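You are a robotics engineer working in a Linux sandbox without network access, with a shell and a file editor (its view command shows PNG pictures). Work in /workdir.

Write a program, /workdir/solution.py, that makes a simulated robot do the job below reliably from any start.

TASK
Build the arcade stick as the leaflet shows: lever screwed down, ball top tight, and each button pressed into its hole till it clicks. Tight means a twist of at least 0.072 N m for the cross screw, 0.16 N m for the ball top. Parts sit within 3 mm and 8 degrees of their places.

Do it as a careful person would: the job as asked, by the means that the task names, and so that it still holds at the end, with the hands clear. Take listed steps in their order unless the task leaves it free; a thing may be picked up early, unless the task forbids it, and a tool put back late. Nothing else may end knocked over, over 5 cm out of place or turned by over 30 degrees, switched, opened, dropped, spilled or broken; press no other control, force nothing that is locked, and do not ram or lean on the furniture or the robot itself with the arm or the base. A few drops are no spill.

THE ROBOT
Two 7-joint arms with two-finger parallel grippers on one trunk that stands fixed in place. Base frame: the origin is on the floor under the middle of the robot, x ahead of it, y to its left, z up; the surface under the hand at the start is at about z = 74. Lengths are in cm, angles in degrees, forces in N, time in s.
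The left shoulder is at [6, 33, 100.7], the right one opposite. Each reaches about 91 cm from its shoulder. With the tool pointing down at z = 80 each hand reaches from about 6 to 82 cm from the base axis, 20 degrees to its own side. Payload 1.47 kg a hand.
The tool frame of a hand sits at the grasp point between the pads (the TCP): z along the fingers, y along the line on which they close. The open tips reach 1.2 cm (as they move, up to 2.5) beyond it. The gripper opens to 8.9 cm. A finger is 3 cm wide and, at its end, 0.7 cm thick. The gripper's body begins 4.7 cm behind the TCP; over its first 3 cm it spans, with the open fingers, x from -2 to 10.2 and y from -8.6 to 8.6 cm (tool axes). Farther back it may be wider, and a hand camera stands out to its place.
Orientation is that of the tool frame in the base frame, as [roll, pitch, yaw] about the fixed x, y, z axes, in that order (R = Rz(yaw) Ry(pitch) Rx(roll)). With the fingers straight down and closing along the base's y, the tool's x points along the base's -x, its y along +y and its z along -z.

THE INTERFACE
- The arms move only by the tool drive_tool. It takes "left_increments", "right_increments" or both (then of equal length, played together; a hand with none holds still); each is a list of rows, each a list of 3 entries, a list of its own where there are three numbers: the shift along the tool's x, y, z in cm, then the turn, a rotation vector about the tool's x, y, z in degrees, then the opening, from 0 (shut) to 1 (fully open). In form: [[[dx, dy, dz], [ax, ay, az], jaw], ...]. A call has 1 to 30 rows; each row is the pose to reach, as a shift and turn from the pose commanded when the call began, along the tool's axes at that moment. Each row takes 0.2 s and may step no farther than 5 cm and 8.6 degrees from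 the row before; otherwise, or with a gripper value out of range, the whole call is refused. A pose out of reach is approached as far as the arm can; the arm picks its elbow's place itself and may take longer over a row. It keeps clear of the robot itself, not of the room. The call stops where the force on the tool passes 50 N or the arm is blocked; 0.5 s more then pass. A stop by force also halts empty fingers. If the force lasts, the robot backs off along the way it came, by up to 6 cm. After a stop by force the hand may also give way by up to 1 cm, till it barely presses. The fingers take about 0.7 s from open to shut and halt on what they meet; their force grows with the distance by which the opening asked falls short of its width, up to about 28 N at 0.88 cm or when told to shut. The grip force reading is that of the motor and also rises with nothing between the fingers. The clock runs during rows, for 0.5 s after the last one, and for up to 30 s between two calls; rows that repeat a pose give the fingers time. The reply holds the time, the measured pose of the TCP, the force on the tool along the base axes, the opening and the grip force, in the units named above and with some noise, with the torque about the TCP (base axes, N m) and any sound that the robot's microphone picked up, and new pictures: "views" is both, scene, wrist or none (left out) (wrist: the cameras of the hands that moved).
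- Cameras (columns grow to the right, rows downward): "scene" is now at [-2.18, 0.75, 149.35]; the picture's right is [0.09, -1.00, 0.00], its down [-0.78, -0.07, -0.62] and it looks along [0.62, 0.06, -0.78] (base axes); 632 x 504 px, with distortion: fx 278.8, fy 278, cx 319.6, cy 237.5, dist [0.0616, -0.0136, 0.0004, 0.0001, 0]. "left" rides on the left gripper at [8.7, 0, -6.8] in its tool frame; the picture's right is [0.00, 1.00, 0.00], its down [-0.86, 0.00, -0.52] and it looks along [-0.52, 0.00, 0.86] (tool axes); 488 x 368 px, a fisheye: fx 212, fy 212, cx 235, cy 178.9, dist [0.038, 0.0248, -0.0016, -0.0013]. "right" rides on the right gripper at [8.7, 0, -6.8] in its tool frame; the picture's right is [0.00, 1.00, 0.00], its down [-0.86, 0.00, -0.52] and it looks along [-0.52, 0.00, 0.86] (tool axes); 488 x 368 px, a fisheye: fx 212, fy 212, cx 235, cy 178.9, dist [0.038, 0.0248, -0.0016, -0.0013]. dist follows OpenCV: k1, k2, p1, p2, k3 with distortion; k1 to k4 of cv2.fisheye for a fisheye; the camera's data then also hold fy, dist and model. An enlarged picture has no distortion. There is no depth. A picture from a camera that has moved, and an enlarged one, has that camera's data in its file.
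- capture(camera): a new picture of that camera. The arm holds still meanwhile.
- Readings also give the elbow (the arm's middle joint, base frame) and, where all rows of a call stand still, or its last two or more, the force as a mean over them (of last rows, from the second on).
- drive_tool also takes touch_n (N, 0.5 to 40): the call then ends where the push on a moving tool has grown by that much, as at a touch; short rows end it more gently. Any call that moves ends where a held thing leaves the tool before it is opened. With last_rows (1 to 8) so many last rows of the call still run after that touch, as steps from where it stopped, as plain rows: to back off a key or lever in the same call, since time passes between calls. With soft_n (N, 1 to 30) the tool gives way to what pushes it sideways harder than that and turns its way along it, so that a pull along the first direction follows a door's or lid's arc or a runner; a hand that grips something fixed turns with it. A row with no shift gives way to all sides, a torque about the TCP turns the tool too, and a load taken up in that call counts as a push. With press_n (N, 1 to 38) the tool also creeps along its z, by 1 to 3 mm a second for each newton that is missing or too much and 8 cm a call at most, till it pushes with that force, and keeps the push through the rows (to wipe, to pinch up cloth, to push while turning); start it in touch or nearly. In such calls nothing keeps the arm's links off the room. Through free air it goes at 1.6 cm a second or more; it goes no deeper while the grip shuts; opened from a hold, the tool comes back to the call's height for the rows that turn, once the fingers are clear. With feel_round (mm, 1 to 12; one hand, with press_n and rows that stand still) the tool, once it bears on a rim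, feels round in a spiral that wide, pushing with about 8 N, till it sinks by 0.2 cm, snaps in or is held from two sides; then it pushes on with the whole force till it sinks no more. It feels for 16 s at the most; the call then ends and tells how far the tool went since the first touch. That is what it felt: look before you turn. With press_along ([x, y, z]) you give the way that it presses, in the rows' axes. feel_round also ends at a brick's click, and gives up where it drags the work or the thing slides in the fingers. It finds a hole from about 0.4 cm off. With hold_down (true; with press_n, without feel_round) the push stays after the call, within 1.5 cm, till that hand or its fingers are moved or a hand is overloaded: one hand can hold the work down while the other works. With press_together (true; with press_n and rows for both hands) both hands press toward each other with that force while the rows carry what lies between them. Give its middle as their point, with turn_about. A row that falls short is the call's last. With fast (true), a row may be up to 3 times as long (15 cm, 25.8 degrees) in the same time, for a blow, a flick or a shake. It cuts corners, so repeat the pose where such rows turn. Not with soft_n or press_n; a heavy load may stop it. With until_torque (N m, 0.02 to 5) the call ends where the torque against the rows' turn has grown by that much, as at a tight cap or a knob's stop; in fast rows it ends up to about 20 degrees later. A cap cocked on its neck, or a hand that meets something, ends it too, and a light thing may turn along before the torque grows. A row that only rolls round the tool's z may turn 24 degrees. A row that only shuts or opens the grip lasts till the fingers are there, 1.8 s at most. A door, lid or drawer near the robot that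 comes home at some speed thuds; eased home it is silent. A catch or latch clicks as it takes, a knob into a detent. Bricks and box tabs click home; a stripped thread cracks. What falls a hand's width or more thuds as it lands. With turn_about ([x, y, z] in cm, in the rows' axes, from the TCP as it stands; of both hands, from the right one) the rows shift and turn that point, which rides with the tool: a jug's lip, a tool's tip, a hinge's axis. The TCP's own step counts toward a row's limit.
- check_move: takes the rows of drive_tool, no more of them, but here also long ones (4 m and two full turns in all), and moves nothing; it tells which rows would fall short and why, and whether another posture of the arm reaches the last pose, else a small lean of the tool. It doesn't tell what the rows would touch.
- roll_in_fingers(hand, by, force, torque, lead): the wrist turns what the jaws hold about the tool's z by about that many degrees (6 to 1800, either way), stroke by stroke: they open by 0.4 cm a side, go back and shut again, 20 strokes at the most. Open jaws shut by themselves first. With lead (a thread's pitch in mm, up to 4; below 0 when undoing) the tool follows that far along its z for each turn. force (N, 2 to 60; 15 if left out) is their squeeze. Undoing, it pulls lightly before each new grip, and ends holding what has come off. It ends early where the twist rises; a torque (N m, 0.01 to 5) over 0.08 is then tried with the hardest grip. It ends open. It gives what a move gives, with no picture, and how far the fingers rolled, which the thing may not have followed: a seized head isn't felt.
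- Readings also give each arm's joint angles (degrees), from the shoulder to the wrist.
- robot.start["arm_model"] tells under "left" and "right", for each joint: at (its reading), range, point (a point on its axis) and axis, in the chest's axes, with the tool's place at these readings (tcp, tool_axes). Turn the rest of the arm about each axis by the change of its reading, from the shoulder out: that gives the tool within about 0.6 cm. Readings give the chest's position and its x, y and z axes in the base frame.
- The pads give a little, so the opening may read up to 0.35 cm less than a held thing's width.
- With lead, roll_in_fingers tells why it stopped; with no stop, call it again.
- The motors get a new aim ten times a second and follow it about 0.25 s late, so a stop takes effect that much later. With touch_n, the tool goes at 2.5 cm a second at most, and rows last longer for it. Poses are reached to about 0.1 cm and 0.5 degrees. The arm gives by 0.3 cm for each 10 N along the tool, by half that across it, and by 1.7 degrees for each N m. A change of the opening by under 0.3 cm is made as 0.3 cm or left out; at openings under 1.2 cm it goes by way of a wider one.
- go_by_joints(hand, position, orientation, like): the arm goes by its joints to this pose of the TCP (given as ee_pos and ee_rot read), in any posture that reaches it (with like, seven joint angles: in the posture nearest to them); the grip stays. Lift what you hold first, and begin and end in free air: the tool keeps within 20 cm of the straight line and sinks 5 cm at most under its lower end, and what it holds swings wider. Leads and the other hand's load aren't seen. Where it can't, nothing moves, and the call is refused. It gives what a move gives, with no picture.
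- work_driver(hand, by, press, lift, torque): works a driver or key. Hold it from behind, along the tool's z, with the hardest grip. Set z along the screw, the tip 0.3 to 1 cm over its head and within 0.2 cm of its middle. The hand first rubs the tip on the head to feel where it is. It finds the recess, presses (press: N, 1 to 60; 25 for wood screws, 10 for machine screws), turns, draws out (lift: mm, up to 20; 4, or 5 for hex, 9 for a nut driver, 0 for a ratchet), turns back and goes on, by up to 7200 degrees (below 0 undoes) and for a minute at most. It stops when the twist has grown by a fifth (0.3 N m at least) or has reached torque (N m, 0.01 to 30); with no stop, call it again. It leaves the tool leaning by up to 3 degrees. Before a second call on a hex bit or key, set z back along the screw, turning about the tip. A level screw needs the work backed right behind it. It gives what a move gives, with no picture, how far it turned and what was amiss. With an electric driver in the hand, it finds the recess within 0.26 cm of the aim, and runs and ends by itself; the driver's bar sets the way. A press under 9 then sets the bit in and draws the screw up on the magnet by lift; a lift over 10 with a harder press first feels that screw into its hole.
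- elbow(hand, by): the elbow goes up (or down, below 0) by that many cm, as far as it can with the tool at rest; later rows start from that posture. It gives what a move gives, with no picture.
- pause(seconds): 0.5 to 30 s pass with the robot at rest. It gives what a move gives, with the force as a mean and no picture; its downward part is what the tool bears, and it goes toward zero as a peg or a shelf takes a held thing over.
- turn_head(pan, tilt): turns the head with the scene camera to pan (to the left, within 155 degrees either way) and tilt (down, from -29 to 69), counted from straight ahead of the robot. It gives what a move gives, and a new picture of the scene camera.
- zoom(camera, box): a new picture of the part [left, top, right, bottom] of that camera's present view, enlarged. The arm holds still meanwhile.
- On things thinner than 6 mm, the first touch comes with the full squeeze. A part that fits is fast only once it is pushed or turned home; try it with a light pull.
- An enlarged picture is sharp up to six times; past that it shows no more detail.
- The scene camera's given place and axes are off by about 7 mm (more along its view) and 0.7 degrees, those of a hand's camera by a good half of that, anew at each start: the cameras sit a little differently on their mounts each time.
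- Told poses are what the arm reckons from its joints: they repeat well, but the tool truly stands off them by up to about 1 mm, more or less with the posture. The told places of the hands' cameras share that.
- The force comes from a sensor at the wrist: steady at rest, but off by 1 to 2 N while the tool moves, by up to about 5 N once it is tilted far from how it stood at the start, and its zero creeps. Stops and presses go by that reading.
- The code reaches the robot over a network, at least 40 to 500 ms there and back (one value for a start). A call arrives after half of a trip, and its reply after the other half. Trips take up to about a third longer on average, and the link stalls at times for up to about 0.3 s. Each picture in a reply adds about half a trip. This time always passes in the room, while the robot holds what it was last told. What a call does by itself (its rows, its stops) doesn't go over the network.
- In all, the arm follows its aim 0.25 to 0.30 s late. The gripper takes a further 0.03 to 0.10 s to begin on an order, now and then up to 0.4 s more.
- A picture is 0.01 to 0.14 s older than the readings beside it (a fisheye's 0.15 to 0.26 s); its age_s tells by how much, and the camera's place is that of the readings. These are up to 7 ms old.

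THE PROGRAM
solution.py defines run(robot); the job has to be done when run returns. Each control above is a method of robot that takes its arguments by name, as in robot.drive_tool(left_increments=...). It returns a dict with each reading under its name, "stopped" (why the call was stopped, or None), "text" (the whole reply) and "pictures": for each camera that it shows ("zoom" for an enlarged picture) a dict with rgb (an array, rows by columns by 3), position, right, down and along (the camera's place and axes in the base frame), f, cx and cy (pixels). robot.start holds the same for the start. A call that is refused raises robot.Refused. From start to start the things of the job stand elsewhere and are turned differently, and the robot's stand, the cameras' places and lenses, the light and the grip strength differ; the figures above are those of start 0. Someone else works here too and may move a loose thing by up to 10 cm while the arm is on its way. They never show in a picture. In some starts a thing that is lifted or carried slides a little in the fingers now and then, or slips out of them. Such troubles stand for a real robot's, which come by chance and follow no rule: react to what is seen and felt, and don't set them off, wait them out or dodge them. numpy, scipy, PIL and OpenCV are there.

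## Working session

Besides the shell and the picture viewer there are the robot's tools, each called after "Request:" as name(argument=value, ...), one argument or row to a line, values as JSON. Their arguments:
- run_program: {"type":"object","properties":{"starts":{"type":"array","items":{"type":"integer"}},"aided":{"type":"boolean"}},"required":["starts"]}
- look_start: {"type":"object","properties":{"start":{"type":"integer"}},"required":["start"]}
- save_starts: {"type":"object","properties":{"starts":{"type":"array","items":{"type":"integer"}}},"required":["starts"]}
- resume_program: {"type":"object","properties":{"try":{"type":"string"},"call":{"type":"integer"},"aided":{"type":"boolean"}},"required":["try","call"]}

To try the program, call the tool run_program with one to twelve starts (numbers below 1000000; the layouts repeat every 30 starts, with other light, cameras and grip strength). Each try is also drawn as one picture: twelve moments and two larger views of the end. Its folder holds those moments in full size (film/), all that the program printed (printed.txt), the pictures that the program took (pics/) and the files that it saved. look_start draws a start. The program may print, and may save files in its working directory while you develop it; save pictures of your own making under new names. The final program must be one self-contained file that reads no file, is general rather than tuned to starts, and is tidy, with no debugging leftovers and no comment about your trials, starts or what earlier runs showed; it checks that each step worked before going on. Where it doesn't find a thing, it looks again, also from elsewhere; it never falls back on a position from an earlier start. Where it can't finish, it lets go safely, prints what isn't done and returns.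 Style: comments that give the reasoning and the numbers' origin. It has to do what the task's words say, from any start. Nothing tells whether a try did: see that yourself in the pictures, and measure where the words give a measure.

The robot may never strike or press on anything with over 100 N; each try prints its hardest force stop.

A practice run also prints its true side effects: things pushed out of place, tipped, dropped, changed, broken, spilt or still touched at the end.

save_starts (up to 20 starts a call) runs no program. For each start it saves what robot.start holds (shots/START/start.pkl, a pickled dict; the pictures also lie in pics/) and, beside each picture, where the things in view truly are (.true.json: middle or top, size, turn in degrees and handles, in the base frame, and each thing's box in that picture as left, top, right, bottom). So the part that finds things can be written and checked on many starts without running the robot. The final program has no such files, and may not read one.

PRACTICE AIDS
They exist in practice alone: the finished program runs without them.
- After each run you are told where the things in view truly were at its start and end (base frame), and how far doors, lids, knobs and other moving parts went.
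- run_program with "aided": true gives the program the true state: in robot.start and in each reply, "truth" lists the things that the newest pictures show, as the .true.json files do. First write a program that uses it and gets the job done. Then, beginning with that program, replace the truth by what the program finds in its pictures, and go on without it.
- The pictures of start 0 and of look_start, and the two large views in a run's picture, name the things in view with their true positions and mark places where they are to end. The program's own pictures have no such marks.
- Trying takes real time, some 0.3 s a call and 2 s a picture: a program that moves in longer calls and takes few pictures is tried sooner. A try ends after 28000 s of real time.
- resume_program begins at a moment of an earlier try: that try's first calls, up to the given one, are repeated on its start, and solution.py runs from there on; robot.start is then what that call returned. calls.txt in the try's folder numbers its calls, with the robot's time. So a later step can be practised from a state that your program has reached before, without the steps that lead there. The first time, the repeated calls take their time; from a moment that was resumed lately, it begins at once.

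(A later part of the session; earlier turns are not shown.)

Request:
run_program(
  starts=[210,211,212,215,216,217,218,219,221,222,223,224],
  aided=true,
)

```text
start 210: the program ran to its end; ended at 1496 s after 803 calls; force stops 0; side effects: none; picture: runs/041_start210/film.png
truly, at the start (base frame, cm): arcade stick case middle [61.6, 5.7, 76.6], turned -86.0 degrees; joystick lever middle [62.6, 28.3, 77.7], turned 163.0 degrees; dust washer middle [72.0, 35.7, 76.9], turned -77.0 degrees; ball top middle [64.5, 48.1, 75.7], turned 39.0 degrees; pink push button middle [58.5, -22.4, 75.6], turned -158.0 degrees; white push button middle [49.9, -30.6, 75.6], turned 36.0 degrees; green push button middle [44.4, -28.3, 75.6], turned -104.0 degrees; blue push button middle [65.8, -30.8, 75.6], turned 95.0 degrees; red push button middle [59.2, -15.6, 75.6], turned -159.0 degrees; grey push button middle [47.9, 3.4, 75.6], turned -169.0 degrees; orange push button middle [42.8, 8.7, 75.6], turned 72.0 degrees; yellow push button middle [71.3, -28.5, 75.6], turned 162.0 degrees; electric cross screwdriver middle [51.3, 38.6, 89.9], turned -76.0 degrees; way bar (green end pushed in: it drives in; red: o middle [50.8, 38.5, 84.8], slid to 0.5 (shut -0.5, open 0.5); electric cross screwdriver shaft middle [51.4, 38.6, 79.5], turned to -0.0 degrees (shut 0.0, open 360.0); tool block middle [51.4, 38.6, 77.5], turned -76.0 degrees
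truly, at the end (base frame, cm): arcade stick case middle [59.6, 4.9, 76.6], turned -83.0 degrees; joystick lever middle [58.7, 12.9, 79.9], turned 96.0 degrees; dust washer middle [58.7, 12.9, 80.0], turned -85.0 degrees; ball top middle [58.7, 12.9, 84.3], turned 8.0 degrees; pink push button middle [58.0, -5.0, 78.4], turned -143.0 degrees; white push button middle [66.3, 2.7, 78.4], turned 72.0 degrees; green push button middle [62.4, -4.9, 78.4], turned -154.0 degrees; blue push button middle [55.8, 3.2, 78.4], turned 104.0 degrees; red push button middle [60.2, 3.1, 78.4], turned -138.0 degrees; grey push button middle [66.9, -1.8, 78.4], turned 136.0 degrees; orange push button middle [57.5, -0.9, 78.4], turned 77.0 degrees; yellow push button middle [61.9, -0.7, 78.4], turned 123.0 degrees; electric cross screwdriver middle [51.6, 38.8, 89.9], turned -76.0 degrees; way bar (green end pushed in: it drives in; red: o middle [51.0, 38.6, 84.9], slid to 0.5 (shut -0.5, open 0.5); electric cross screwdriver shaft middle [51.3, 38.7, 79.5], turned to -4668.8 degrees (shut 0.0, open 360.0); tool block middle [51.3, 38.6, 77.5], turned -76.0 degrees
truly, parts that move: way bar (green end pushed in: it drives in; red: o slides from -5 (shut) to 5 (open) mm: 5 at the start, 5 to 5 on the way, 5 at the end; electric cross screwdriver shaft turns from 0 (shut) to 360 (open) degrees: -0 at the start, -4668.8 to -0 on the way, -4668.8 at the end
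The arcade stick is built.

start 211: the program ran to its end; ended at 1290 s after 753 calls; force stops 0; side effects: none; picture: runs/041_start211/film.png
truly, at the start (base frame, cm): arcade stick case middle [48.1, 11.7, 76.6], turned -100.0 degrees; joystick lever middle [69.7, 12.2, 77.7], turned 155.0 degrees; dust washer middle [77.9, 33.6, 76.9], turned -77.0 degrees; ball top middle [75.6, 46.8, 75.7], turned -118.0 degrees; pink push button middle [70.0, 0.9, 75.6], turned 74.0 degrees; white push button middle [79.2, -12.1, 75.6], turned -159.0 degrees; green push button middle [58.8, -30.3, 75.6], turned 168.0 degrees; blue push button middle [61.9, -14.4, 75.6], turned 21.0 degrees; red push button middle [49.6, -23.2, 75.6], turned 162.0 degrees; grey push button middle [73.4, -4.5, 75.6], turned 170.0 degrees; orange push button middle [78.6, 13.1, 75.6], turned -114.0 degrees; yellow push button middle [69.3, -19.6, 75.6], turned 121.0 degrees; electric cross screwdriver middle [46.0, 41.4, 89.9], turned -122.0 degrees; way bar (green end pushed in: it drives in; red: o middle [45.6, 41.7, 84.8], slid to 0.5 (shut -0.5, open 0.5); electric cross screwdriver shaft middle [46.1, 41.4, 79.5], turned to -0.0 degrees (shut 0.0, open 360.0); tool block middle [46.1, 41.4, 77.5], turned -122.0 degrees
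truly, at the end (base frame, cm): arcade stick case middle [48.1, 11.8, 76.6], turned -100.0 degrees; joystick lever middle [49.5, 19.7, 79.9], turned 80.0 degrees; dust washer middle [49.5, 19.8, 80.0], turned -72.0 degrees; ball top middle [49.5, 19.7, 84.3], turned -136.0 degrees; pink push button middle [43.7, 2.8, 78.4], turned 81.0 degrees; white push button middle [53.9, 7.7, 78.4], turned -136.0 degrees; green push button middle [47.9, 1.7, 78.4], turned -94.0 degrees; blue push button middle [43.9, 11.3, 78.4], turned -2.0 degrees; red push button middle [48.2, 9.9, 78.4], turned -157.0 degrees; grey push button middle [53.1, 3.3, 78.4], turned -179.0 degrees; orange push button middle [44.4, 6.9, 78.4], turned -134.0 degrees; yellow push button middle [48.7, 5.8, 78.4], turned -161.0 degrees; electric cross screwdriver middle [46.2, 41.3, 89.9], turned -122.0 degrees; way bar (green end pushed in: it drives in; red: o middle [45.7, 41.6, 84.9], slid to 0.5 (shut -0.5, open 0.5); electric cross screwdriver shaft middle [46.0, 41.4, 79.5], turned to -4599.2 degrees (shut 0.0, open 360.0); tool block middle [46.0, 41.4, 77.5], turned -122.0 degrees
truly, parts that move: way bar (green end pushed in: it drives in; red: o slides from -5 (shut) to 5 (open) mm: 5 at the start, 5 to 5 on the way, 5 at the end; electric cross screwdriver shaft turns from 0 (shut) to 360 (open) degrees: -0 at the start, -4599.2 to -0 on the way, -4599.2 at the end
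Setback: the ball is not where it was.
The arcade stick is built.

start 212: the program ran to its end; ended at 1158 s after 668 calls; force stops 0; side effects: none; picture: runs/041_start212/film.png
truly, at the start (base frame, cm): arcade stick case middle [62.3, 7.8, 76.6], turned -89.0 degrees; joystick lever middle [38.1, 21.0, 77.7], turned 82.0 degrees; dust washer middle [60.7, 35.5, 76.9], turned -92.0 degrees; ball top middle [73.8, 49.9, 75.7], turned 94.0 degrees; pink push button middle [75.8, 9.8, 75.6], turned -180.0 degrees; white push button middle [74.4, -27.1, 75.6], turned 127.0 degrees; green push button middle [40.6, -9.7, 75.6], turned 108.0 degrees; blue push button middle [53.5, -17.5, 75.6], turned 113.0 degrees; red push button middle [46.3, 10.1, 75.6], turned 86.0 degrees; grey push button middle [56.0, -31.5, 75.6], turned 68.0 degrees; orange push button middle [65.3, -16.0, 75.6], turned 163.0 degrees; yellow push button middle [56.6, -24.6, 75.6], turned 90.0 degrees; electric cross screwdriver middle [48.9, 42.9, 89.9], turned -75.0 degrees; way bar (green end pushed in: it drives in; red: o middle [48.4, 42.8, 84.8], slid to 0.5 (shut -0.5, open 0.5); electric cross screwdriver shaft middle [49.0, 42.9, 79.5], turned to -0.0 degrees (shut 0.0, open 360.0); tool block middle [49.0, 42.9, 77.5], turned -75.0 degrees
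truly, at the end (base frame, cm): arcade stick case middle [60.0, 8.8, 76.6], turned -87.0 degrees; joystick lever middle [59.6, 17.0, 79.9], turned 93.0 degrees; dust washer middle [59.6, 17.0, 80.0], turned -177.0 degrees; ball top middle [59.6, 17.0, 84.3], turned 74.0 degrees; pink push button middle [57.8, -0.9, 78.4], turned 151.0 degrees; white push button middle [66.6, 6.2, 78.4], turned 169.0 degrees; green push button middle [62.2, -1.1, 78.4], turned 96.0 degrees; blue push button middle [56.1, 7.4, 78.4], turned 103.0 degrees; red push button middle [60.5, 7.0, 78.4], turned 89.0 degrees; grey push button middle [66.8, 1.7, 78.4], turned 143.0 degrees; orange push button middle [57.5, 3.3, 78.4], turned -175.0 degrees; yellow push button middle [61.9, 3.1, 78.4], turned 34.0 degrees; electric cross screwdriver middle [49.2, 43.0, 89.9], turned -75.0 degrees; way bar (green end pushed in: it drives in; red: o middle [48.6, 42.8, 84.9], slid to 0.5 (shut -0.5, open 0.5); electric cross screwdriver shaft middle [48.9, 42.9, 79.5], turned to -7623.7 degrees (shut 0.0, open 360.0); tool block middle [48.9, 42.9, 77.5], turned -75.0 degrees
truly, parts that move: way bar (green end pushed in: it drives in; red: o slides from -5 (shut) to 5 (open) mm: 5 at the start, 5 to 5 on the way, 5 at the end; electric cross screwdriver shaft turns from 0 (shut) to 360 (open) degrees: -0 at the start, -7623.7 to -0 on the way, -7623.7 at the end
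The arcade stick is built.

start 215: the program ran to its end; ended at 1305 s after 791 calls; force stops 0; side effects: none; picture: runs/041_start215/film.png
truly, at the start (base frame, cm): arcade stick case middle [59.4, -6.0, 76.6], turned -151.0 degrees; joystick lever middle [56.5, 14.2, 77.7], turned 73.0 degrees; dust washer middle [68.0, 21.6, 76.9], turned -88.0 degrees; ball top middle [77.8, 23.8, 75.7], turned -177.0 degrees; pink push button middle [67.5, -25.1, 75.6], turned 39.0 degrees; white push button middle [59.2, -52.4, 75.6], turned 49.0 degrees; green push button middle [46.2, -36.6, 75.6], turned 58.0 degrees; blue push button middle [88.9, -34.8, 75.6], turned 129.0 degrees; red push button middle [60.6, -36.2, 75.6], turned -14.0 degrees; grey push button middle [81.1, -35.9, 75.6], turned -39.0 degrees; orange push button middle [57.8, -29.2, 75.6], turned -70.0 degrees; yellow push button middle [72.3, -33.3, 75.6], turned -12.0 degrees; electric cross screwdriver middle [56.8, 28.6, 89.9], turned -116.0 degrees; way bar (green end pushed in: it drives in; red: o middle [56.4, 28.8, 84.8], slid to 0.5 (shut -0.5, open 0.5); electric cross screwdriver shaft middle [56.8, 28.6, 79.5], turned to -0.0 degrees (shut 0.0, open 360.0); tool block middle [56.9, 28.5, 77.5], turned -116.0 degrees
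truly, at the end (base frame, cm): arcade stick case middle [49.8, -5.1, 76.6], turned -147.0 degrees; joystick lever middle [56.6, -0.8, 79.9], turned 32.0 degrees; dust washer middle [56.6, -0.8, 80.0], turned -103.0 degrees; cross screw middle [58.5, -3.7, 79.0], turned 171.0 degrees; ball top middle [56.6, -0.8, 84.3], turned 92.0 degrees; pink push button middle [40.2, -8.0, 78.4], turned 78.0 degrees; white push button middle [50.8, -12.2, 78.4], turned 81.0 degrees; green push button middle [42.3, -11.9, 78.4], turned 109.0 degrees; blue push button middle [46.6, -2.5, 78.4], turned -119.0 degrees; red push button middle [48.5, -6.5, 78.4], turned 22.0 degrees; grey push button middle [47.0, -14.6, 78.4], turned -23.0 degrees; orange push button middle [43.7, -5.7, 78.4], turned 8.0 degrees; yellow push button middle [45.8, -9.7, 78.4], turned 37.0 degrees; electric cross screwdriver middle [56.9, 28.6, 89.9], turned -116.0 degrees; way bar (green end pushed in: it drives in; red: o middle [56.4, 28.8, 84.9], slid to 0.5 (shut -0.5, open 0.5); electric cross screwdriver shaft middle [56.8, 28.6, 79.5], turned to -4665.2 degrees (shut 0.0, open 360.0)
truly, parts that move: way bar (green end pushed in: it drives in; red: o slides from -5 (shut) to 5 (open) mm: 5 at the start, 5 to 5 on the way, 5 at the end; electric cross screwdriver shaft turns from 0 (shut) to 360 (open) degrees: -0 at the start, -4665.2 to -0 on the way, -4665.2 at the end
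Setback: the first screw is not where it was.
The arcade stick is built.

start 216: the program ran to its end; ended at 1827 s after 1089 calls; force stops 0; side effects: none; picture: runs/041_start216/film.png
truly, at the start (base frame, cm): arcade stick case middle [52.2, -1.6, 76.6], turned 90.0 degrees; joystick lever middle [59.8, 28.4, 77.7], turned -103.0 degrees; dust washer middle [72.3, 20.3, 76.9], turned -83.0 degrees; ball top middle [69.1, -1.3, 75.7], turned -24.0 degrees; pink push button middle [54.7, -43.0, 75.6], turned -35.0 degrees; white push button middle [58.5, -37.3, 75.6], turned -105.0 degrees; green push button middle [64.0, -42.4, 75.6], turned -180.0 degrees; blue push button middle [76.3, -34.4, 75.6], turned -23.0 degrees; red push button middle [67.8, -20.8, 75.6], turned -70.0 degrees; grey push button middle [37.4, -45.1, 75.6], turned 67.0 degrees; orange push button middle [73.0, -14.2, 75.6], turned -130.0 degrees; yellow push button middle [39.5, -23.8, 75.6], turned -66.0 degrees; electric cross screwdriver middle [46.9, 25.2, 89.9], turned -108.0 degrees; way bar (green end pushed in: it drives in; red: o middle [46.5, 25.4, 84.8], slid to 0.5 (shut -0.5, open 0.5); electric cross screwdriver shaft middle [47.0, 25.2, 79.5], turned to -0.0 degrees (shut 0.0, open 360.0); tool block middle [47.0, 25.2, 77.5], turned -108.0 degrees
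truly, at the end (base frame, cm): arcade stick case middle [51.1, -0.8, 76.6], turned 87.0 degrees; joystick lever middle [50.6, -8.8, 79.9], turned -94.0 degrees; dust washer middle [50.6, -8.8, 80.0], turned -99.0 degrees; ball top middle [50.6, -8.8, 84.3], turned -20.0 degrees; pink push button middle [54.5, 8.7, 78.4], turned 21.0 degrees; white push button middle [44.9, 2.6, 78.4], turned -54.0 degrees; green push button middle [50.1, 9.3, 78.4], turned -114.0 degrees; blue push button middle [55.2, 0.2, 78.4], turned 1.0 degrees; red push button middle [50.8, 1.1, 78.4], turned -40.0 degrees; grey push button middle [45.2, 7.1, 78.4], turned 139.0 degrees; orange push button middle [54.2, 4.5, 78.4], turned -111.0 degrees; yellow push button middle [49.9, 5.1, 78.4], turned -9.0 degrees; electric cross screwdriver middle [47.1, 25.1, 89.9], turned -108.0 degrees; way bar (green end pushed in: it drives in; red: o middle [46.5, 25.3, 84.9], slid to 0.5 (shut -0.5, open 0.5); electric cross screwdriver shaft middle [46.8, 25.2, 79.5], turned to -4661.3 degrees (shut 0.0, open 360.0); tool block middle [46.8, 25.3, 77.5], turned -108.0 degrees
truly, parts that move: way bar (green end pushed in: it drives in; red: o slides from -5 (shut) to 5 (open) mm: 5 at the start, 5 to 5 on the way, 5 at the end; electric cross screwdriver shaft turns from 0 (shut) to 360 (open) degrees: -0 at the start, -4661.3 to -0 on the way, -4661.3 at the end
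Setback: the lever has slipped out of the fingers.
Setback: the lever has slipped out of the fingers.
The arcade stick is built.

start 217: the program ran to its end; ended at 1344 s after 747 calls; force stops 0; side effects: none; picture: runs/041_start217/film.png
truly, at the start (base frame, cm): arcade stick case middle [59.9, -8.0, 76.6], turned -91.0 degrees; joystick lever middle [43.0, 11.3, 77.7], turned 30.0 degrees; dust washer middle [71.3, 21.7, 76.9], turned -93.0 degrees; ball top middle [78.3, 25.1, 75.7], turned 144.0 degrees; pink push button middle [44.3, -5.8, 75.6], turned -46.0 degrees; white push button middle [41.2, -28.4, 75.6], turned 172.0 degrees; green push button middle [56.1, -29.8, 75.6], turned -57.0 degrees; blue push button middle [73.8, -28.6, 75.6], turned -62.0 degrees; red push button middle [35.9, -21.2, 75.6], turned 143.0 degrees; grey push button middle [41.3, -39.9, 75.6], turned 122.0 degrees; orange push button middle [44.2, -19.1, 75.6], turned -152.0 degrees; yellow push button middle [62.1, -40.5, 75.6], turned -101.0 degrees; electric cross screwdriver middle [55.8, 29.1, 89.9], turned -77.0 degrees; way bar (green end pushed in: it drives in; red: o middle [55.3, 29.0, 84.8], slid to 0.5 (shut -0.5, open 0.5); electric cross screwdriver shaft middle [55.9, 29.2, 79.5], turned to -0.0 degrees (shut 0.0, open 360.0); tool block middle [55.9, 29.2, 77.5], turned -77.0 degrees
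truly, at the end (base frame, cm): arcade stick case middle [55.1, -10.3, 76.6], turned -85.0 degrees; joystick lever middle [54.5, -2.2, 79.9], turned 95.0 degrees; dust washer middle [54.5, -2.2, 80.0], turned -85.0 degrees; cross screw middle [57.9, -1.9, 79.0], turned 1.0 degrees; ball top middle [54.5, -2.2, 84.3], turned 86.0 degrees; pink push button middle [53.1, -20.1, 78.4], turned -69.0 degrees; white push button middle [61.7, -12.7, 78.4], turned -169.0 degrees; green push button middle [57.5, -20.1, 78.4], turned -113.0 degrees; blue push button middle [51.2, -11.8, 78.4], turned -59.0 degrees; red push button middle [55.7, -12.0, 78.4], turned 146.0 degrees; grey push button middle [62.1, -17.2, 78.4], turned 94.0 degrees; orange push button middle [52.8, -15.9, 78.4], turned -162.0 degrees; yellow push button middle [57.2, -15.9, 78.4], turned -126.0 degrees; electric cross screwdriver middle [56.0, 29.1, 89.9], turned -76.0 degrees; way bar (green end pushed in: it drives in; red: o middle [55.4, 29.0, 84.9], slid to 0.5 (shut -0.5, open 0.5); electric cross screwdriver shaft middle [55.8, 29.1, 79.5], turned to -4666.6 degrees (shut 0.0, open 360.0)
truly, parts that move: way bar (green end pushed in: it drives in; red: o slides from -5 (shut) to 5 (open) mm: 5 at the start, 5 to 5 on the way, 5 at the end; electric cross screwdriver shaft turns from 0 (shut) to 360 (open) degrees: -0 at the start, -4666.6 to -0 on the way, -4666.6 at the end
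The arcade stick is built.

start 218: the program ran to its end; ended at 1197 s after 721 calls; force stops 0; side effects: none; picture: runs/041_start218/film.png
truly, at the start (base frame, cm): arcade stick case middle [55.7, -9.4, 76.6], turned -175.0 degrees; joystick lever middle [50.6, 9.4, 77.7], turned -136.0 degrees; dust washer middle [70.3, 17.7, 76.9], turned -97.0 degrees; ball top middle [74.5, 29.3, 75.7], turned 150.0 degrees; pink push button middle [60.8, -32.0, 75.6], turned 64.0 degrees; white push button middle [54.3, -24.4, 75.6], turned -42.0 degrees; green push button middle [54.8, -37.1, 75.6], turned 21.0 degrees; blue push button middle [71.2, -30.0, 75.6], turned 122.0 degrees; red push button middle [58.7, -57.8, 75.6], turned -174.0 degrees; grey push button middle [55.5, -51.7, 75.6], turned 37.0 degrees; orange push button middle [72.8, -43.1, 75.6], turned 161.0 degrees; yellow push button middle [66.7, -23.2, 75.6], turned -83.0 degrees; electric cross screwdriver middle [55.0, 23.4, 89.9], turned -71.0 degrees; way bar (green end pushed in: it drives in; red: o middle [54.6, 23.3, 84.8], slid to 0.5 (shut -0.5, open 0.5); electric cross screwdriver shaft middle [55.1, 23.4, 79.5], turned to -0.0 degrees (shut 0.0, open 360.0); tool block middle [55.1, 23.5, 77.5], turned -71.0 degrees
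truly, at the end (base frame, cm): arcade stick case middle [47.4, -4.1, 76.6], turned -176.0 degrees; joystick lever middle [55.5, -3.7, 79.9], turned -177.0 degrees; dust washer middle [55.5, -3.7, 80.0], turned -92.0 degrees; cross screw middle [55.7, -7.1, 79.0], turned 5.0 degrees; ball top middle [55.5, -3.7, 84.3], turned 117.0 degrees; pink push button middle [37.7, -1.9, 78.4], turned 102.0 degrees; white push button middle [44.9, -10.7, 78.4], turned -25.0 degrees; green push button middle [37.6, -6.3, 78.4], turned 40.0 degrees; blue push button middle [46.0, -0.2, 78.4], turned 142.0 degrees; red push button middle [45.7, -4.6, 78.4], turned -111.0 degrees; grey push button middle [40.4, -11.0, 78.4], turned 75.0 degrees; orange push button middle [41.9, -1.7, 78.4], turned -139.0 degrees; yellow push button middle [41.8, -6.1, 78.4], turned -65.0 degrees; electric cross screwdriver middle [55.3, 23.4, 89.9], turned -71.0 degrees; way bar (green end pushed in: it drives in; red: o middle [54.8, 23.3, 84.9], slid to 0.5 (shut -0.5, open 0.5)
truly, parts that move: way bar (green end pushed in: it drives in; red: o slides from -5 (shut) to 5 (open) mm: 5 at the start, 5 to 5 on the way, 5 at the end; electric cross screwdriver shaft turns from 0 (shut) to 360 (open) degrees: -0 at the start, -4642 to -0 on the way, -4642 at the end
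The arcade stick is built.

start 219: the program ran to its end; ended at 1130 s after 677 calls; force stops 0; side effects: none; picture: runs/041_start219/film.png
truly, at the start (base frame, cm): arcade stick case middle [48.4, -5.8, 76.6], turned -176.0 degrees; joystick lever middle [76.3, -1.4, 77.7], turned -97.0 degrees; dust washer middle [72.0, 20.4, 76.9], turned -100.0 degrees; cross screw middle [59.3, 16.9, 74.3], turned 158.0 degrees; ball top middle [61.8, 12.4, 75.7], turned 158.0 degrees; pink push button middle [65.7, -20.2, 75.6], turned 110.0 degrees; white push button middle [52.8, -35.8, 75.6], turned -67.0 degrees; green push button middle [41.7, -26.9, 75.6], turned 167.0 degrees; blue push button middle [47.6, -46.2, 75.6], turned -33.0 degrees; red push button middle [73.8, -44.1, 75.6], turned -14.0 degrees; grey push button middle [75.1, -29.4, 75.6], turned -20.0 degrees; orange push button middle [51.9, -25.6, 75.6], turned 53.0 degrees; yellow push button middle [47.1, -32.6, 75.6], turned 97.0 degrees; electric cross screwdriver middle [56.6, 35.7, 89.9], turned -57.0 degrees; way bar (green end pushed in: it drives in; red: o middle [56.2, 35.5, 84.8], slid to 0.5 (shut -0.5, open 0.5)
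truly, at the end (base frame, cm): arcade stick case middle [47.2, -4.8, 76.6], turned -177.0 degrees; joystick lever middle [55.3, -4.5, 79.9], turned 4.0 degrees; dust washer middle [55.2, -4.5, 80.0], turned -97.0 degrees; cross screw middle [55.5, -7.9, 79.0], turned 39.0 degrees; ball top middle [55.3, -4.5, 84.3], turned 138.0 degrees; pink push button middle [37.5, -2.5, 78.4], turned 134.0 degrees; white push button middle [44.5, -11.4, 78.4], turned -31.0 degrees; green push button middle [37.3, -6.9, 78.4], turned 170.0 degrees; blue push button middle [45.8, -0.9, 78.4], turned 31.0 degrees; red push button middle [45.4, -5.3, 78.4], turned 34.0 degrees; grey push button middle [40.0, -11.6, 78.4], turned -2.0 degrees; orange push button middle [41.7, -2.3, 78.4], turned 86.0 degrees; yellow push button middle [41.5, -6.7, 78.4], turned 130.0 degrees; electric cross screwdriver middle [56.8, 35.8, 89.9], turned -57.0 degrees; way bar (green end pushed in: it drives in; red: o middle [56.3, 35.5, 84.9], slid to 0.5 (shut -0.5, open 0.5); electric cross screwdriver shaft middle [56.6, 35.7, 79.5], turned to -4612.1 degrees (shut 0.0, open 360.0)
truly, parts that move: way bar (green end pushed in: it drives in; red: o slides from -5 (shut) to 5 (open) mm: 5 at the start, 5 to 5 on the way, 5 at the end; electric cross screwdriver shaft turns from 0 (shut) to 360 (open) degrees: -0 at the start, -4612.1 to -0 on the way, -4612.1 at the end
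The arcade stick is built.

start 221: the program ran to its end; ended at 1743 s after 1338 calls; force stops 0; side effects: stick screw0 is still touched; picture: runs/041_start221/film.png
truly, at the start (base frame, cm): arcade stick case middle [71.5, 3.1, 76.6], turned 89.0 degrees; joystick lever middle [56.2, 3.2, 77.7], turned -169.0 degrees; dust washer middle [68.9, 33.5, 76.9], turned -67.0 degrees; ball top middle [78.8, 42.4, 75.7], turned -23.0 degrees; pink push button middle [65.8, -18.9, 75.6], turned -169.0 degrees; white push button middle [52.6, -33.6, 75.6], turned 16.0 degrees; green push button middle [64.9, -30.5, 75.6], turned -149.0 degrees; blue push button middle [49.6, -14.7, 75.6], turned 70.0 degrees; red push button middle [78.5, -20.0, 75.6], turned 175.0 degrees; grey push button middle [68.0, -40.1, 75.6], turned -154.0 degrees; orange push button middle [55.5, -15.2, 75.6], turned -124.0 degrees; yellow push button middle [51.5, -22.6, 75.6], turned 122.0 degrees; electric cross screwdriver middle [54.5, 32.4, 89.9], turned -61.0 degrees; way bar (green end pushed in: it drives in; red: o middle [54.1, 32.2, 84.8], slid to 0.5 (shut -0.5, open 0.5); electric cross screwdriver shaft middle [54.6, 32.5, 79.5], turned to -0.0 degrees (shut 0.0, open 360.0); tool block middle [54.6, 32.5, 77.5], turned -61.0 degrees
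truly, at the end (base frame, cm): arcade stick case middle [58.1, 5.5, 76.6], turned 74.0 degrees; joystick lever middle [55.6, -2.3, 79.9], turned 74.0 degrees; dust washer middle [68.9, 33.5, 76.9], turned -67.0 degrees; cross screw middle [52.4, -1.2, 82.9], turned 15.0 degrees; cross screw middle [52.3, -1.4, 79.5], turned 159.0 degrees; ball top middle [78.8, 42.4, 75.7], turned -23.0 degrees; pink push button middle [65.8, -18.9, 75.6], turned -169.0 degrees; white push button middle [52.6, -33.6, 75.6], turned 16.0 degrees; green push button middle [64.9, -30.5, 75.6], turned -149.0 degrees; blue push button middle [49.6, -14.7, 75.6], turned 70.0 degrees; red push button middle [78.5, -20.0, 75.6], turned 175.0 degrees; grey push button middle [68.0, -40.1, 75.6], turned -154.0 degrees; orange push button middle [55.5, -15.2, 75.6], turned -124.0 degrees; yellow push button middle [51.5, -22.6, 75.6], turned 122.0 degrees; way bar (green end pushed in: it drives in; red: o middle [54.1, 32.2, 84.8], slid to 0.5 (shut -0.5, open 0.5); electric cross screwdriver middle [54.5, 32.4, 89.9], turned -61.0 degrees
truly, parts that move: way bar (green end pushed in: it drives in; red: o slides from -5 (shut) to 5 (open) mm: 5 at the start, 5 to 5 on the way, 5 at the end; electric cross screwdriver shaft turns from 0 (shut) to 360 (open) degrees: -0 at the start, -0 to -0 on the way, -0 at the end
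Setback: the lever has slipped out of the fingers.
Setback: the first screw has not dropped into its place.
Setback: the first screw would not go in.
Setback: the first screw would not go in.

start 222: the program ran to its end; ended at 1313 s after 805 calls; force stops 0; side effects: none; picture: runs/041_start222/film.png
truly, at the start (base frame, cm): arcade stick case middle [62.5, -2.0, 76.6], turned -90.0 degrees; joystick lever middle [46.3, 18.8, 77.7], turned 116.0 degrees; dust washer middle [73.0, 25.5, 76.9], turned -94.0 degrees; ball top middle [69.1, 39.5, 75.7], turned -13.0 degrees; pink push button middle [46.9, -23.1, 75.6], turned -132.0 degrees; white push button middle [53.7, -38.2, 75.6], turned 47.0 degrees; green push button middle [73.6, -45.3, 75.6], turned -120.0 degrees; blue push button middle [69.0, -29.2, 75.6], turned -179.0 degrees; red push button middle [79.8, -22.4, 75.6], turned 118.0 degrees; grey push button middle [62.1, -30.6, 75.6], turned -119.0 degrees; orange push button middle [45.2, -6.4, 75.6], turned 18.0 degrees; yellow push button middle [53.1, -21.0, 75.6], turned 159.0 degrees; electric cross screwdriver middle [49.5, 33.2, 89.9], turned -83.0 degrees; way bar (green end pushed in: it drives in; red: o middle [49.0, 33.2, 84.8], slid to 0.5 (shut -0.5, open 0.5); electric cross screwdriver shaft middle [49.6, 33.2, 79.5], turned to -0.0 degrees (shut 0.0, open 360.0); tool block middle [49.6, 33.2, 77.5], turned -83.0 degrees
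truly, at the end (base frame, cm): arcade stick case middle [60.0, -0.5, 76.6], turned -88.0 degrees; joystick lever middle [59.7, 7.6, 79.9], turned 92.0 degrees; dust washer middle [59.8, 7.6, 80.0], turned -73.0 degrees; cross screw middle [63.2, 7.7, 79.0], turned 19.0 degrees; ball top middle [59.7, 7.6, 84.3], turned 176.0 degrees; pink push button middle [57.6, -10.2, 78.4], turned -126.0 degrees; white push button middle [66.5, -3.3, 78.4], turned 77.0 degrees; green push button middle [62.0, -10.4, 78.4], turned -27.0 degrees; blue push button middle [56.0, -1.9, 78.4], turned -177.0 degrees; red push button middle [60.4, -2.3, 78.4], turned 133.0 degrees; grey push button middle [66.7, -7.8, 78.4], turned -45.0 degrees; orange push button middle [57.4, -6.0, 78.4], turned 20.0 degrees; yellow push button middle [61.8, -6.2, 78.4], turned 102.0 degrees; electric cross screwdriver middle [49.4, 33.3, 89.9], turned -83.0 degrees; way bar (green end pushed in: it drives in; red: o middle [48.9, 33.2, 84.8], slid to 0.5 (shut -0.5, open 0.5); electric cross screwdriver shaft middle [49.4, 33.2, 79.5], turned to -4592.0 degrees (shut 0.0, open 360.0)
truly, parts that move: way bar (green end pushed in: it drives in; red: o slides from -5 (shut) to 5 (open) mm: 5 at the start, 5 to 5 on the way, 5 at the end; electric cross screwdriver shaft turns from 0 (shut) to 360 (open) degrees: -0 at the start, -4592 to -0 on the way, -4592 at the end
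The arcade stick is built.

start 223: the program ran to its end; ended at 1850 s after 1011 calls; force stops 0; side effects: none; picture: runs/041_start223/film.png
truly, at the start (base frame, cm): arcade stick case middle [62.8, -1.9, 76.6], turned -90.0 degrees; joystick lever middle [41.9, 14.5, 77.7], turned 142.0 degrees; dust washer middle [70.7, 27.1, 76.9], turned -111.0 degrees; cross screw middle [49.0, 1.2, 74.3], turned 167.0 degrees; ball top middle [76.3, 38.5, 75.7], turned -71.0 degrees; pink push button middle [53.2, -24.1, 75.6], turned -97.0 degrees; white push button middle [62.4, -30.4, 75.6], turned -47.0 degrees; green push button middle [47.4, -8.5, 75.6], turned 92.0 degrees; blue push button middle [77.5, -26.3, 75.6], turned 31.0 degrees; red push button middle [42.0, -28.6, 75.6], turned 129.0 degrees; grey push button middle [69.4, -22.4, 75.6], turned 4.0 degrees; orange push button middle [43.5, -3.1, 75.6], turned -6.0 degrees; yellow push button middle [70.3, -38.6, 75.6], turned -32.0 degrees; electric cross screwdriver middle [53.5, 29.8, 89.9], turned -72.0 degrees; way bar (green end pushed in: it drives in; red: o middle [53.1, 29.7, 84.8], slid to 0.5 (shut -0.5, open 0.5); tool block middle [53.6, 29.9, 77.5], turned -72.0 degrees
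truly, at the end (base frame, cm): arcade stick case middle [60.5, -0.8, 76.6], turned -87.0 degrees; joystick lever middle [60.3, 7.3, 79.9], turned 93.0 degrees; dust washer middle [60.3, 7.4, 80.0], turned 173.0 degrees; cross screw middle [63.7, 7.5, 79.0], turned -9.0 degrees; ball top middle [60.3, 7.3, 84.3], turned -98.0 degrees; pink push button middle [58.2, -10.5, 78.4], turned -90.0 degrees; white push button middle [67.1, -3.5, 78.4], turned -14.0 degrees; green push button middle [62.6, -10.7, 78.4], turned 5.0 degrees; blue push button middle [56.6, -2.2, 78.4], turned 46.0 degrees; red push button middle [61.0, -2.6, 78.4], turned 163.0 degrees; grey push button middle [67.3, -8.0, 78.4], turned 59.0 degrees; orange push button middle [58.0, -6.3, 78.4], turned -18.0 degrees; yellow push button middle [62.4, -6.5, 78.4], turned -71.0 degrees; electric cross screwdriver middle [53.7, 29.7, 89.9], turned -72.0 degrees; way bar (green end pushed in: it drives in; red: o middle [53.1, 29.6, 84.9], slid to 0.5 (shut -0.5, open 0.5); electric cross screwdriver shaft middle [53.5, 29.8, 79.5], turned to -4808.4 degrees (shut 0.0, open 360.0)
truly, parts that move: way bar (green end pushed in: it drives in; red: o slides from -5 (shut) to 5 (open) mm: 5 at the start, 5 to 5 on the way, 5 at the end; electric cross screwdriver shaft turns from 0 (shut) to 360 (open) degrees: -0 at the start, -4808.4 to -0 on the way, -4808.4 at the end
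Setback: the lever is not where it was.
Setback: the first screw has slipped out of the fingers.
The arcade stick is built.

start 224: the program ran to its end; ended at 1436 s after 828 calls; force stops 0; side effects: none; picture: runs/041_start224/film.png
truly, at the start (base frame, cm): arcade stick case middle [63.3, 17.6, 76.6], turned -90.0 degrees; joystick lever middle [46.7, 16.6, 77.7], turned -173.0 degrees; dust washer middle [69.5, 48.5, 76.9], turned -84.0 degrees; ball top middle [76.9, 38.9, 75.7], turned -159.0 degrees; pink push button middle [57.8, -23.2, 75.6], turned -48.0 degrees; white push button middle [45.6, 7.9, 75.6], turned 172.0 degrees; green push button middle [60.8, -3.8, 75.6], turned -13.0 degrees; blue push button middle [73.0, -4.0, 75.6], turned -97.0 degrees; red push button middle [65.3, -12.4, 75.6], turned 166.0 degrees; grey push button middle [82.4, -5.1, 75.6], turned 119.0 degrees; orange push button middle [36.1, 4.3, 75.6], turned -17.0 degrees; yellow push button middle [47.0, -4.8, 75.6], turned -135.0 degrees; electric cross screwdriver middle [55.5, 40.2, 89.9], turned -80.0 degrees; way bar (green end pushed in: it drives in; red: o middle [55.1, 40.1, 84.8], slid to 0.5 (shut -0.5, open 0.5); electric cross screwdriver shaft middle [55.6, 40.2, 79.5], turned to -0.0 degrees (shut 0.0, open 360.0); tool block middle [55.6, 40.2, 77.5], turned -80.0 degrees
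truly, at the end (base frame, cm): arcade stick case middle [62.8, 17.8, 76.6], turned -90.0 degrees; joystick lever middle [62.9, 26.0, 79.9], turned -90.0 degrees; dust washer middle [62.9, 26.0, 80.0], turned -52.0 degrees; ball top middle [62.9, 26.0, 84.3], turned -106.0 degrees; pink push button middle [60.0, 8.2, 78.4], turned -30.0 degrees; white push button middle [69.2, 14.8, 78.4], turned -168.0 degrees; green push button middle [64.4, 7.8, 78.4], turned -44.0 degrees; blue push button middle [58.8, 16.6, 78.4], turned -84.0 degrees; red push button middle [63.2, 16.0, 78.4], turned -167.0 degrees; grey push button middle [69.2, 10.3, 78.4], turned 158.0 degrees; orange push button middle [60.0, 12.4, 78.4], turned -3.0 degrees; yellow push button middle [64.4, 12.0, 78.4], turned -135.0 degrees; electric cross screwdriver middle [55.7, 40.3, 89.9], turned -80.0 degrees; way bar (green end pushed in: it drives in; red: o middle [55.1, 40.2, 84.9], slid to 0.5 (shut -0.5, open 0.5); electric cross screwdriver shaft middle [55.4, 40.2, 79.5], turned to -4619.8 degrees (shut 0.0, open 360.0); tool block middle [55.4, 40.2, 77.5], turned -80.0 degrees
truly, parts that move: way bar (green end pushed in: it drives in; red: o slides from -5 (shut) to 5 (open) mm: 5 at the start, 5 to 5 on the way, 5 at the end; electric cross screwdriver shaft turns from 0 (shut) to 360 (open) degrees: -0 at the start, -4619.8 to -0 on the way, -4619.8 at the end
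Setback: the white has not dropped into its place.
The arcade stick is built.
```

```bash
cd /workdir/dev; python3 sum.py 041 | cut -c1-170; echo; grep -B12 -A28 -m1 'has not dropped' ../runs/041_start221/log.txt | cut -c1-170; echo; grep -B7 -A12 'Setback' ../runs/041_start224/log.txt | cut -c1-170;  grep -E 'work_driver' ../runs/041_start212/log.txt | cut -c1-400
```

```text
041_start210 [803 1496s] END real 1399 set_screw_in:secondx4 set_button_in:orangex4 
   [801 1489s] The arcade stick is built.
041_start211 [753 1290s] END real 1254 
   [324 543s] Setback: the ball is not where it was. 
   [751 1284s] The arcade stick is built.
041_start212 [668 1158s] END real 1157 
   [665 1150s] The arcade stick is built.
041_start215 [791 1305s] END real 1242 
   [199 317s] Setback: the first screw is not where it was. 
   [788 1300s] The arcade stick is built.
041_start216 [1089 1827s] END real 1650 
   [192 330s] !! drive_tool stopped in row 7 (left hand): the held thing left the tool; the commanded pose is now the measured one None 
   [192 330s] Setback: the lever has slipped out of the fingers. 
   [200 338s] !! drive_tool None thud 
   [334 556s] !! drive_tool stopped in row 3 (left hand): the held thing left the tool; the commanded pose is now the measured one None 
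   [334 556s] Setback: the lever has slipped out of the fingers. put_driver_backx2 screw_ball_on:ballx8 
   [1086 1820s] The arcade stick is built.
041_start217 [747 1344s] END real 1251 
   [744 1338s] The arcade stick is built.
041_start218 [721 1197s] END real 1170 set_button_in:greenx4 
   [718 1191s] The arcade stick is built.
041_start219 [677 1130s] END real 1132 
   [674 1124s] The arcade stick is built.
041_start221 [1338 1743s] END real 1623 
   [151 233s] !! drive_tool stopped in row 6 (right hand): the held thing left the tool; the commanded pose is now the measured one None 
   [151 233s] Setback: the lever has slipped out of the fingers. set_screw_in:firstx3 
   [435 648s] Setback: the first screw has not dropped into its place. 
   [609 904s]  survey ['second screw MISSING'] set_screw_in:firstx13 
   [800 1068s] Setback: the first screw would not go in. 
   [800 1068s] Traceback (most recent call last): 
   [803 1073s] !! drive_tool stopped in row 10 (left hand): the held thing left the tool; the commanded pose is now the measured one None 
   [971 1319s]  survey ['second screw MISSING'] 
   [1145 1574s]  survey ['second screw MISSING'] set_screw_in:firstx13 
   [1338 1743s] Setback: the first screw would not go in. 
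   [1338 1743s] Traceback (most recent call last):
041_start222 [805 1313s] END real 1253 
   [802 1307s] The arcade stick is built.
041_start223 [1011 1850s] END real 1638 
   [199 363s] Setback: the lever is not where it was. 
   [372 658s] !! drive_tool stopped in row 9 (left hand): the held thing left the tool; the commanded pose is now the measured one None 
   [372 658s] Setback: the first screw has slipped out of the fingers. 
   [1009 1844s] The arcade stick is built.
041_start224 [828 1436s] END real 1377 
   [429 820s] Setback: the white has not dropped into its place. 
   [826 1430s] The arcade stick is built.

[387 607s]  held first screw #35 q 0.63 hold [-1.25  0.03  2.07] z [ 0.52  0.   -0.85] err [-0.22  0.1  -0.01] tilt 10.4/1
[391 609s]  sight l case #36 q 1.00 err [ 0.01  0.07 -0.  ] tilt 0.0/0 yaw -0.2
[396 614s]   lower touch off [ 0.05 -0.06  0.78] F [-0.4 -1.8 -2.7]
[401 617s]  held first screw #37 q 0.64 hold [-1.32 -0.03  2.17] z [ 0.52  0.   -0.85] err [-0.18  0.06 -0.17] tilt 0.1/9
[405 620s]  sight l case #38 q 1.00 err [ 0.02  0.05 -0.02] tilt 0.0/0 yaw -0.2
[410 625s]   lower touch off [ 0.03 -0.03  0.65] F [-0.4 -1.6 -2.6]
[415 628s]  held first screw #39 q 0.51 hold [-1.46 -0.03  2.42] z [ 0.26  0.   -0.96] err [-0.05  0.01 -0.41] tilt 15.9/9
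[419 631s]  sight l case #40 q 1.00 err [-0.02  0.06 -0.  ] tilt 0.0/0 yaw -0.2
[424 637s]   lower free off [-0.03  0.02  0.05] F [-0.4 -1.4 -0.5]
[429 643s]  seat first screw False h -0.15 #41 q 0.39 err [ 0.45 -0.03 -1.08] tilt 0.0/39
[433 647s]  sight l case #42 q 0.99 err [0.01 0.09 0.03] tilt 0.0/0 yaw -0.2
[435 648s]  seat first screw False h -0.14 #43 q 0.24 err [ 0.51  0.02 -1.04] tilt 0.0/39
[435 648s] Setback: the first screw has not dropped into its place.
[521 736s]  sight l driver #44 q 0.86 err [0.01 0.03 0.03] tilt 0.0/0 tip [-0.09 -0.07  0.03] yaw -0.7
[531 764s]  inspect red [ 78.44 -20.27  74.  ] True #45 q 0.31 err [-0.08  0.09 -0.11] tilt 180.0/0
[537 779s]  inspect ball [78.91 42.48 75.66] True #46 q 0.96 err [-0.   -0.   -0.08] tilt 0.0/0
[543 791s]  sight r case #47 q 1.00 err [ 0.05 -0.09  0.08] tilt 0.0/0 yaw -0.6
[545 792s]  seat first screw False h -0.19 #48 q 0.42 err [ 0.46 -0.14 -1.04] tilt 0.0/39
[545 792s]  inspect first screw [90.5  14.53 74.35] False #49 q 0.42 err [ 0.46 -0.14 -1.04] tilt 0.0/39
[555 810s]  inspect first screw [68.7  44.13 74.35] True #51 q 0.47 err [-0.04 -0.03 -0.04] tilt 80.0/79
[555 810s]  inspect second screw [90.5  14.53 74.35] False #53 q 0.47 err [-0.04 -0.03 -0.04] tilt 80.0/79
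[555 810s]  inspect second screw [91.26 16.53 74.35] False #55 q 0.47 err [-0.04 -0.03 -0.04] tilt 80.0/79
[555 810s]  inspect second screw [94.18  6.68 74.35] False #57 q 0.47 err [-0.04 -0.03 -0.04] tilt 80.0/79
[555 810s]  inspect second screw [96.5  15.73 74.35] False #59 q 0.47 err [-0.04 -0.03 -0.04] tilt 80.0/79
[555 810s]  inspect second screw [ 90.75 -19.83  74.35] False #61 q 0.47 err [-0.04 -0.03 -0.04] tilt 80.0/79
[566 832s]  inspect second screw [52.49 -1.38 80.15] False #63 q 0.41 err [ 0.07  0.03 -0.03] tilt 80.0/39
[574 846s]  inspect second screw [36.2  -6.38 74.43] False #65 q 0.00 err [-18.24  -3.95  -5.53] tilt 80.0/39
[585 865s]  inspect second screw [52.59 10.18 79.55] False #67 q 0.12 err [ 0.79 12.38 -0.27] tilt 80.0/39
[593 878s]  inspect second screw [53.79 14.48 79.55] False #69 q 0.18 err [ 1.81 16.67 -0.26] tilt 80.0/39
[601 891s]  inspect second screw [57.57  7.33 79.55] False #71 q 0.12 err [ 6.64  9.65 -0.26] tilt 80.0/39
[609 904s]  inspect second screw [61.47  5.23 79.55] False #73 q 0.16 err [10.35  8.02 -0.29] tilt 80.0/39
[609 904s]  survey ['second screw MISSING']
[614 913s]  sight l first screw #74 q 0.76 err [-0.05 -0.07 -0.04] tilt 80.0/79
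[616 917s]   lower touch off [0.04 0.06 0.12] F [-0.1 -0.6  0.1]
[617 919s]  grip first screw l lean 0 reach 65 w 0.87 at [69.38 45.62 76.54]
[622 927s]  sight l case #75 q 0.99 err [-0.03  0.    0.06] tilt 0.0/0 yaw -0.3
[632 940s]  held first screw #76 q 0.68 hold [-1.18  0.04  2.02] z [ 0.2  -0.01 -0.98] err [-0.03  0.16  0.03] tilt 11.6/12
[636 944s]  held first screw #77 q 0.65 hold [-1.23  0.05  2.05] z [ 0.28 -0.01 -0.96] err [ 0.12  0.2  -0.  ] tilt 4.6/1
[640 947s]  sight l case #78 q 1.00 err [0.06 0.16 0.06] tilt 0.0/0 yaw -0.4
[645 952s]   lower touch off [ 0.12 -0.04  0.91] F [-0.7 -0.2  1.6]
[650 959s]  held first screw #79 q 0.66 hold [-1.25 -0.03  2.11] z [ 0.3  -0.01 -0.95] err [-0.17  0.1  -0.09] tilt 1.0/4

[406 794s]   lower touch off [ 0.14 -0.03  0.51] F [3.2 0.3 0.5]
[411 797s]  held white #54 q 0.46 hold [-0.56  0.03  1.6 ] z [ 0.21  0.   -0.98] err [ 0.3 -0.1  0.4] tilt 1.0/14
[415 800s]  sight l case #55 q 0.99 err [-0.03  0.1   0.1 ] tilt 0.0/0 yaw 0.1
[418 806s]   lower touch off [ 0.12 -0.04  0.39] F [0.1 0.4 0.5]
[423 813s]  seat white False h 0.4 #56 q 0.29 err [ 0.12 -0.13 -1.14] tilt 0.0/13
[427 819s]  sight l case #57 q 0.89 err [-0.05  0.09  0.08] tilt 0.0/0 yaw 0.0
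[429 820s]  seat white False h 0.55 #58 q 0.24 err [ 0.18 -0.06 -1.01] tilt 0.0/13
[429 820s] Setback: the white has not dropped into its place.
[516 927s]  sight l driver #59 q 0.84 err [0.1  0.12 0.03] tilt 0.0/2 tip [0.5  0.32 0.03] yaw -0.9
[520 944s]  sight l case #60 q 0.88 err [-0.06  0.11  0.08] tilt 0.0/0 yaw -0.0
[522 946s]  seat white False h 0.68 #61 q 0.21 err [ 0.13 -0.12 -0.89] tilt 0.0/13
[526 953s]  inspect white [84.21  7.02 74.88] False #62 q 0.30 err [14.98 -7.16 -4.41] tilt 180.0/13
[526 953s]  inspect white [89.63 14.61 74.88] False #63 q 0.30 err [14.98 -7.16 -4.41] tilt 180.0/13
[530 958s]  inspect white [84.15 23.54 74.88] False #64 q 0.17 err [14.78  8.53 -4.42] tilt 180.0/13
[538 968s]  inspect white [83.91 31.33 74.88] False #65 q 0.21 err [14.78 16.7  -4.43] tilt 180.0/13
[538 968s]  inspect white [88.38 21.11 74.88] False #66 q 0.21 err [14.78 16.7  -4.43] tilt 180.0/13
[546 981s]  inspect white [69.25 14.83 78.9 ] True #67 q 0.52 err [-0.14 -0.15  0.84] tilt 180.0/13
[557 1010s]  inspect red [ 64.9  -12.78  74.  ] True #68 q 0.22 err [-0.12  0.18 -0.06] tilt 180.0/0
[557 1010s]  survey []
[564 1028s]  sight l white #69 q 0.98 err [-0.03  0.03  0.08] tilt 12.5/13
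[312 507s] work_driver | the twist has grown | click 0.0 | []
[326 542s] work_driver | the twist has grown | click 0.0 | []
```

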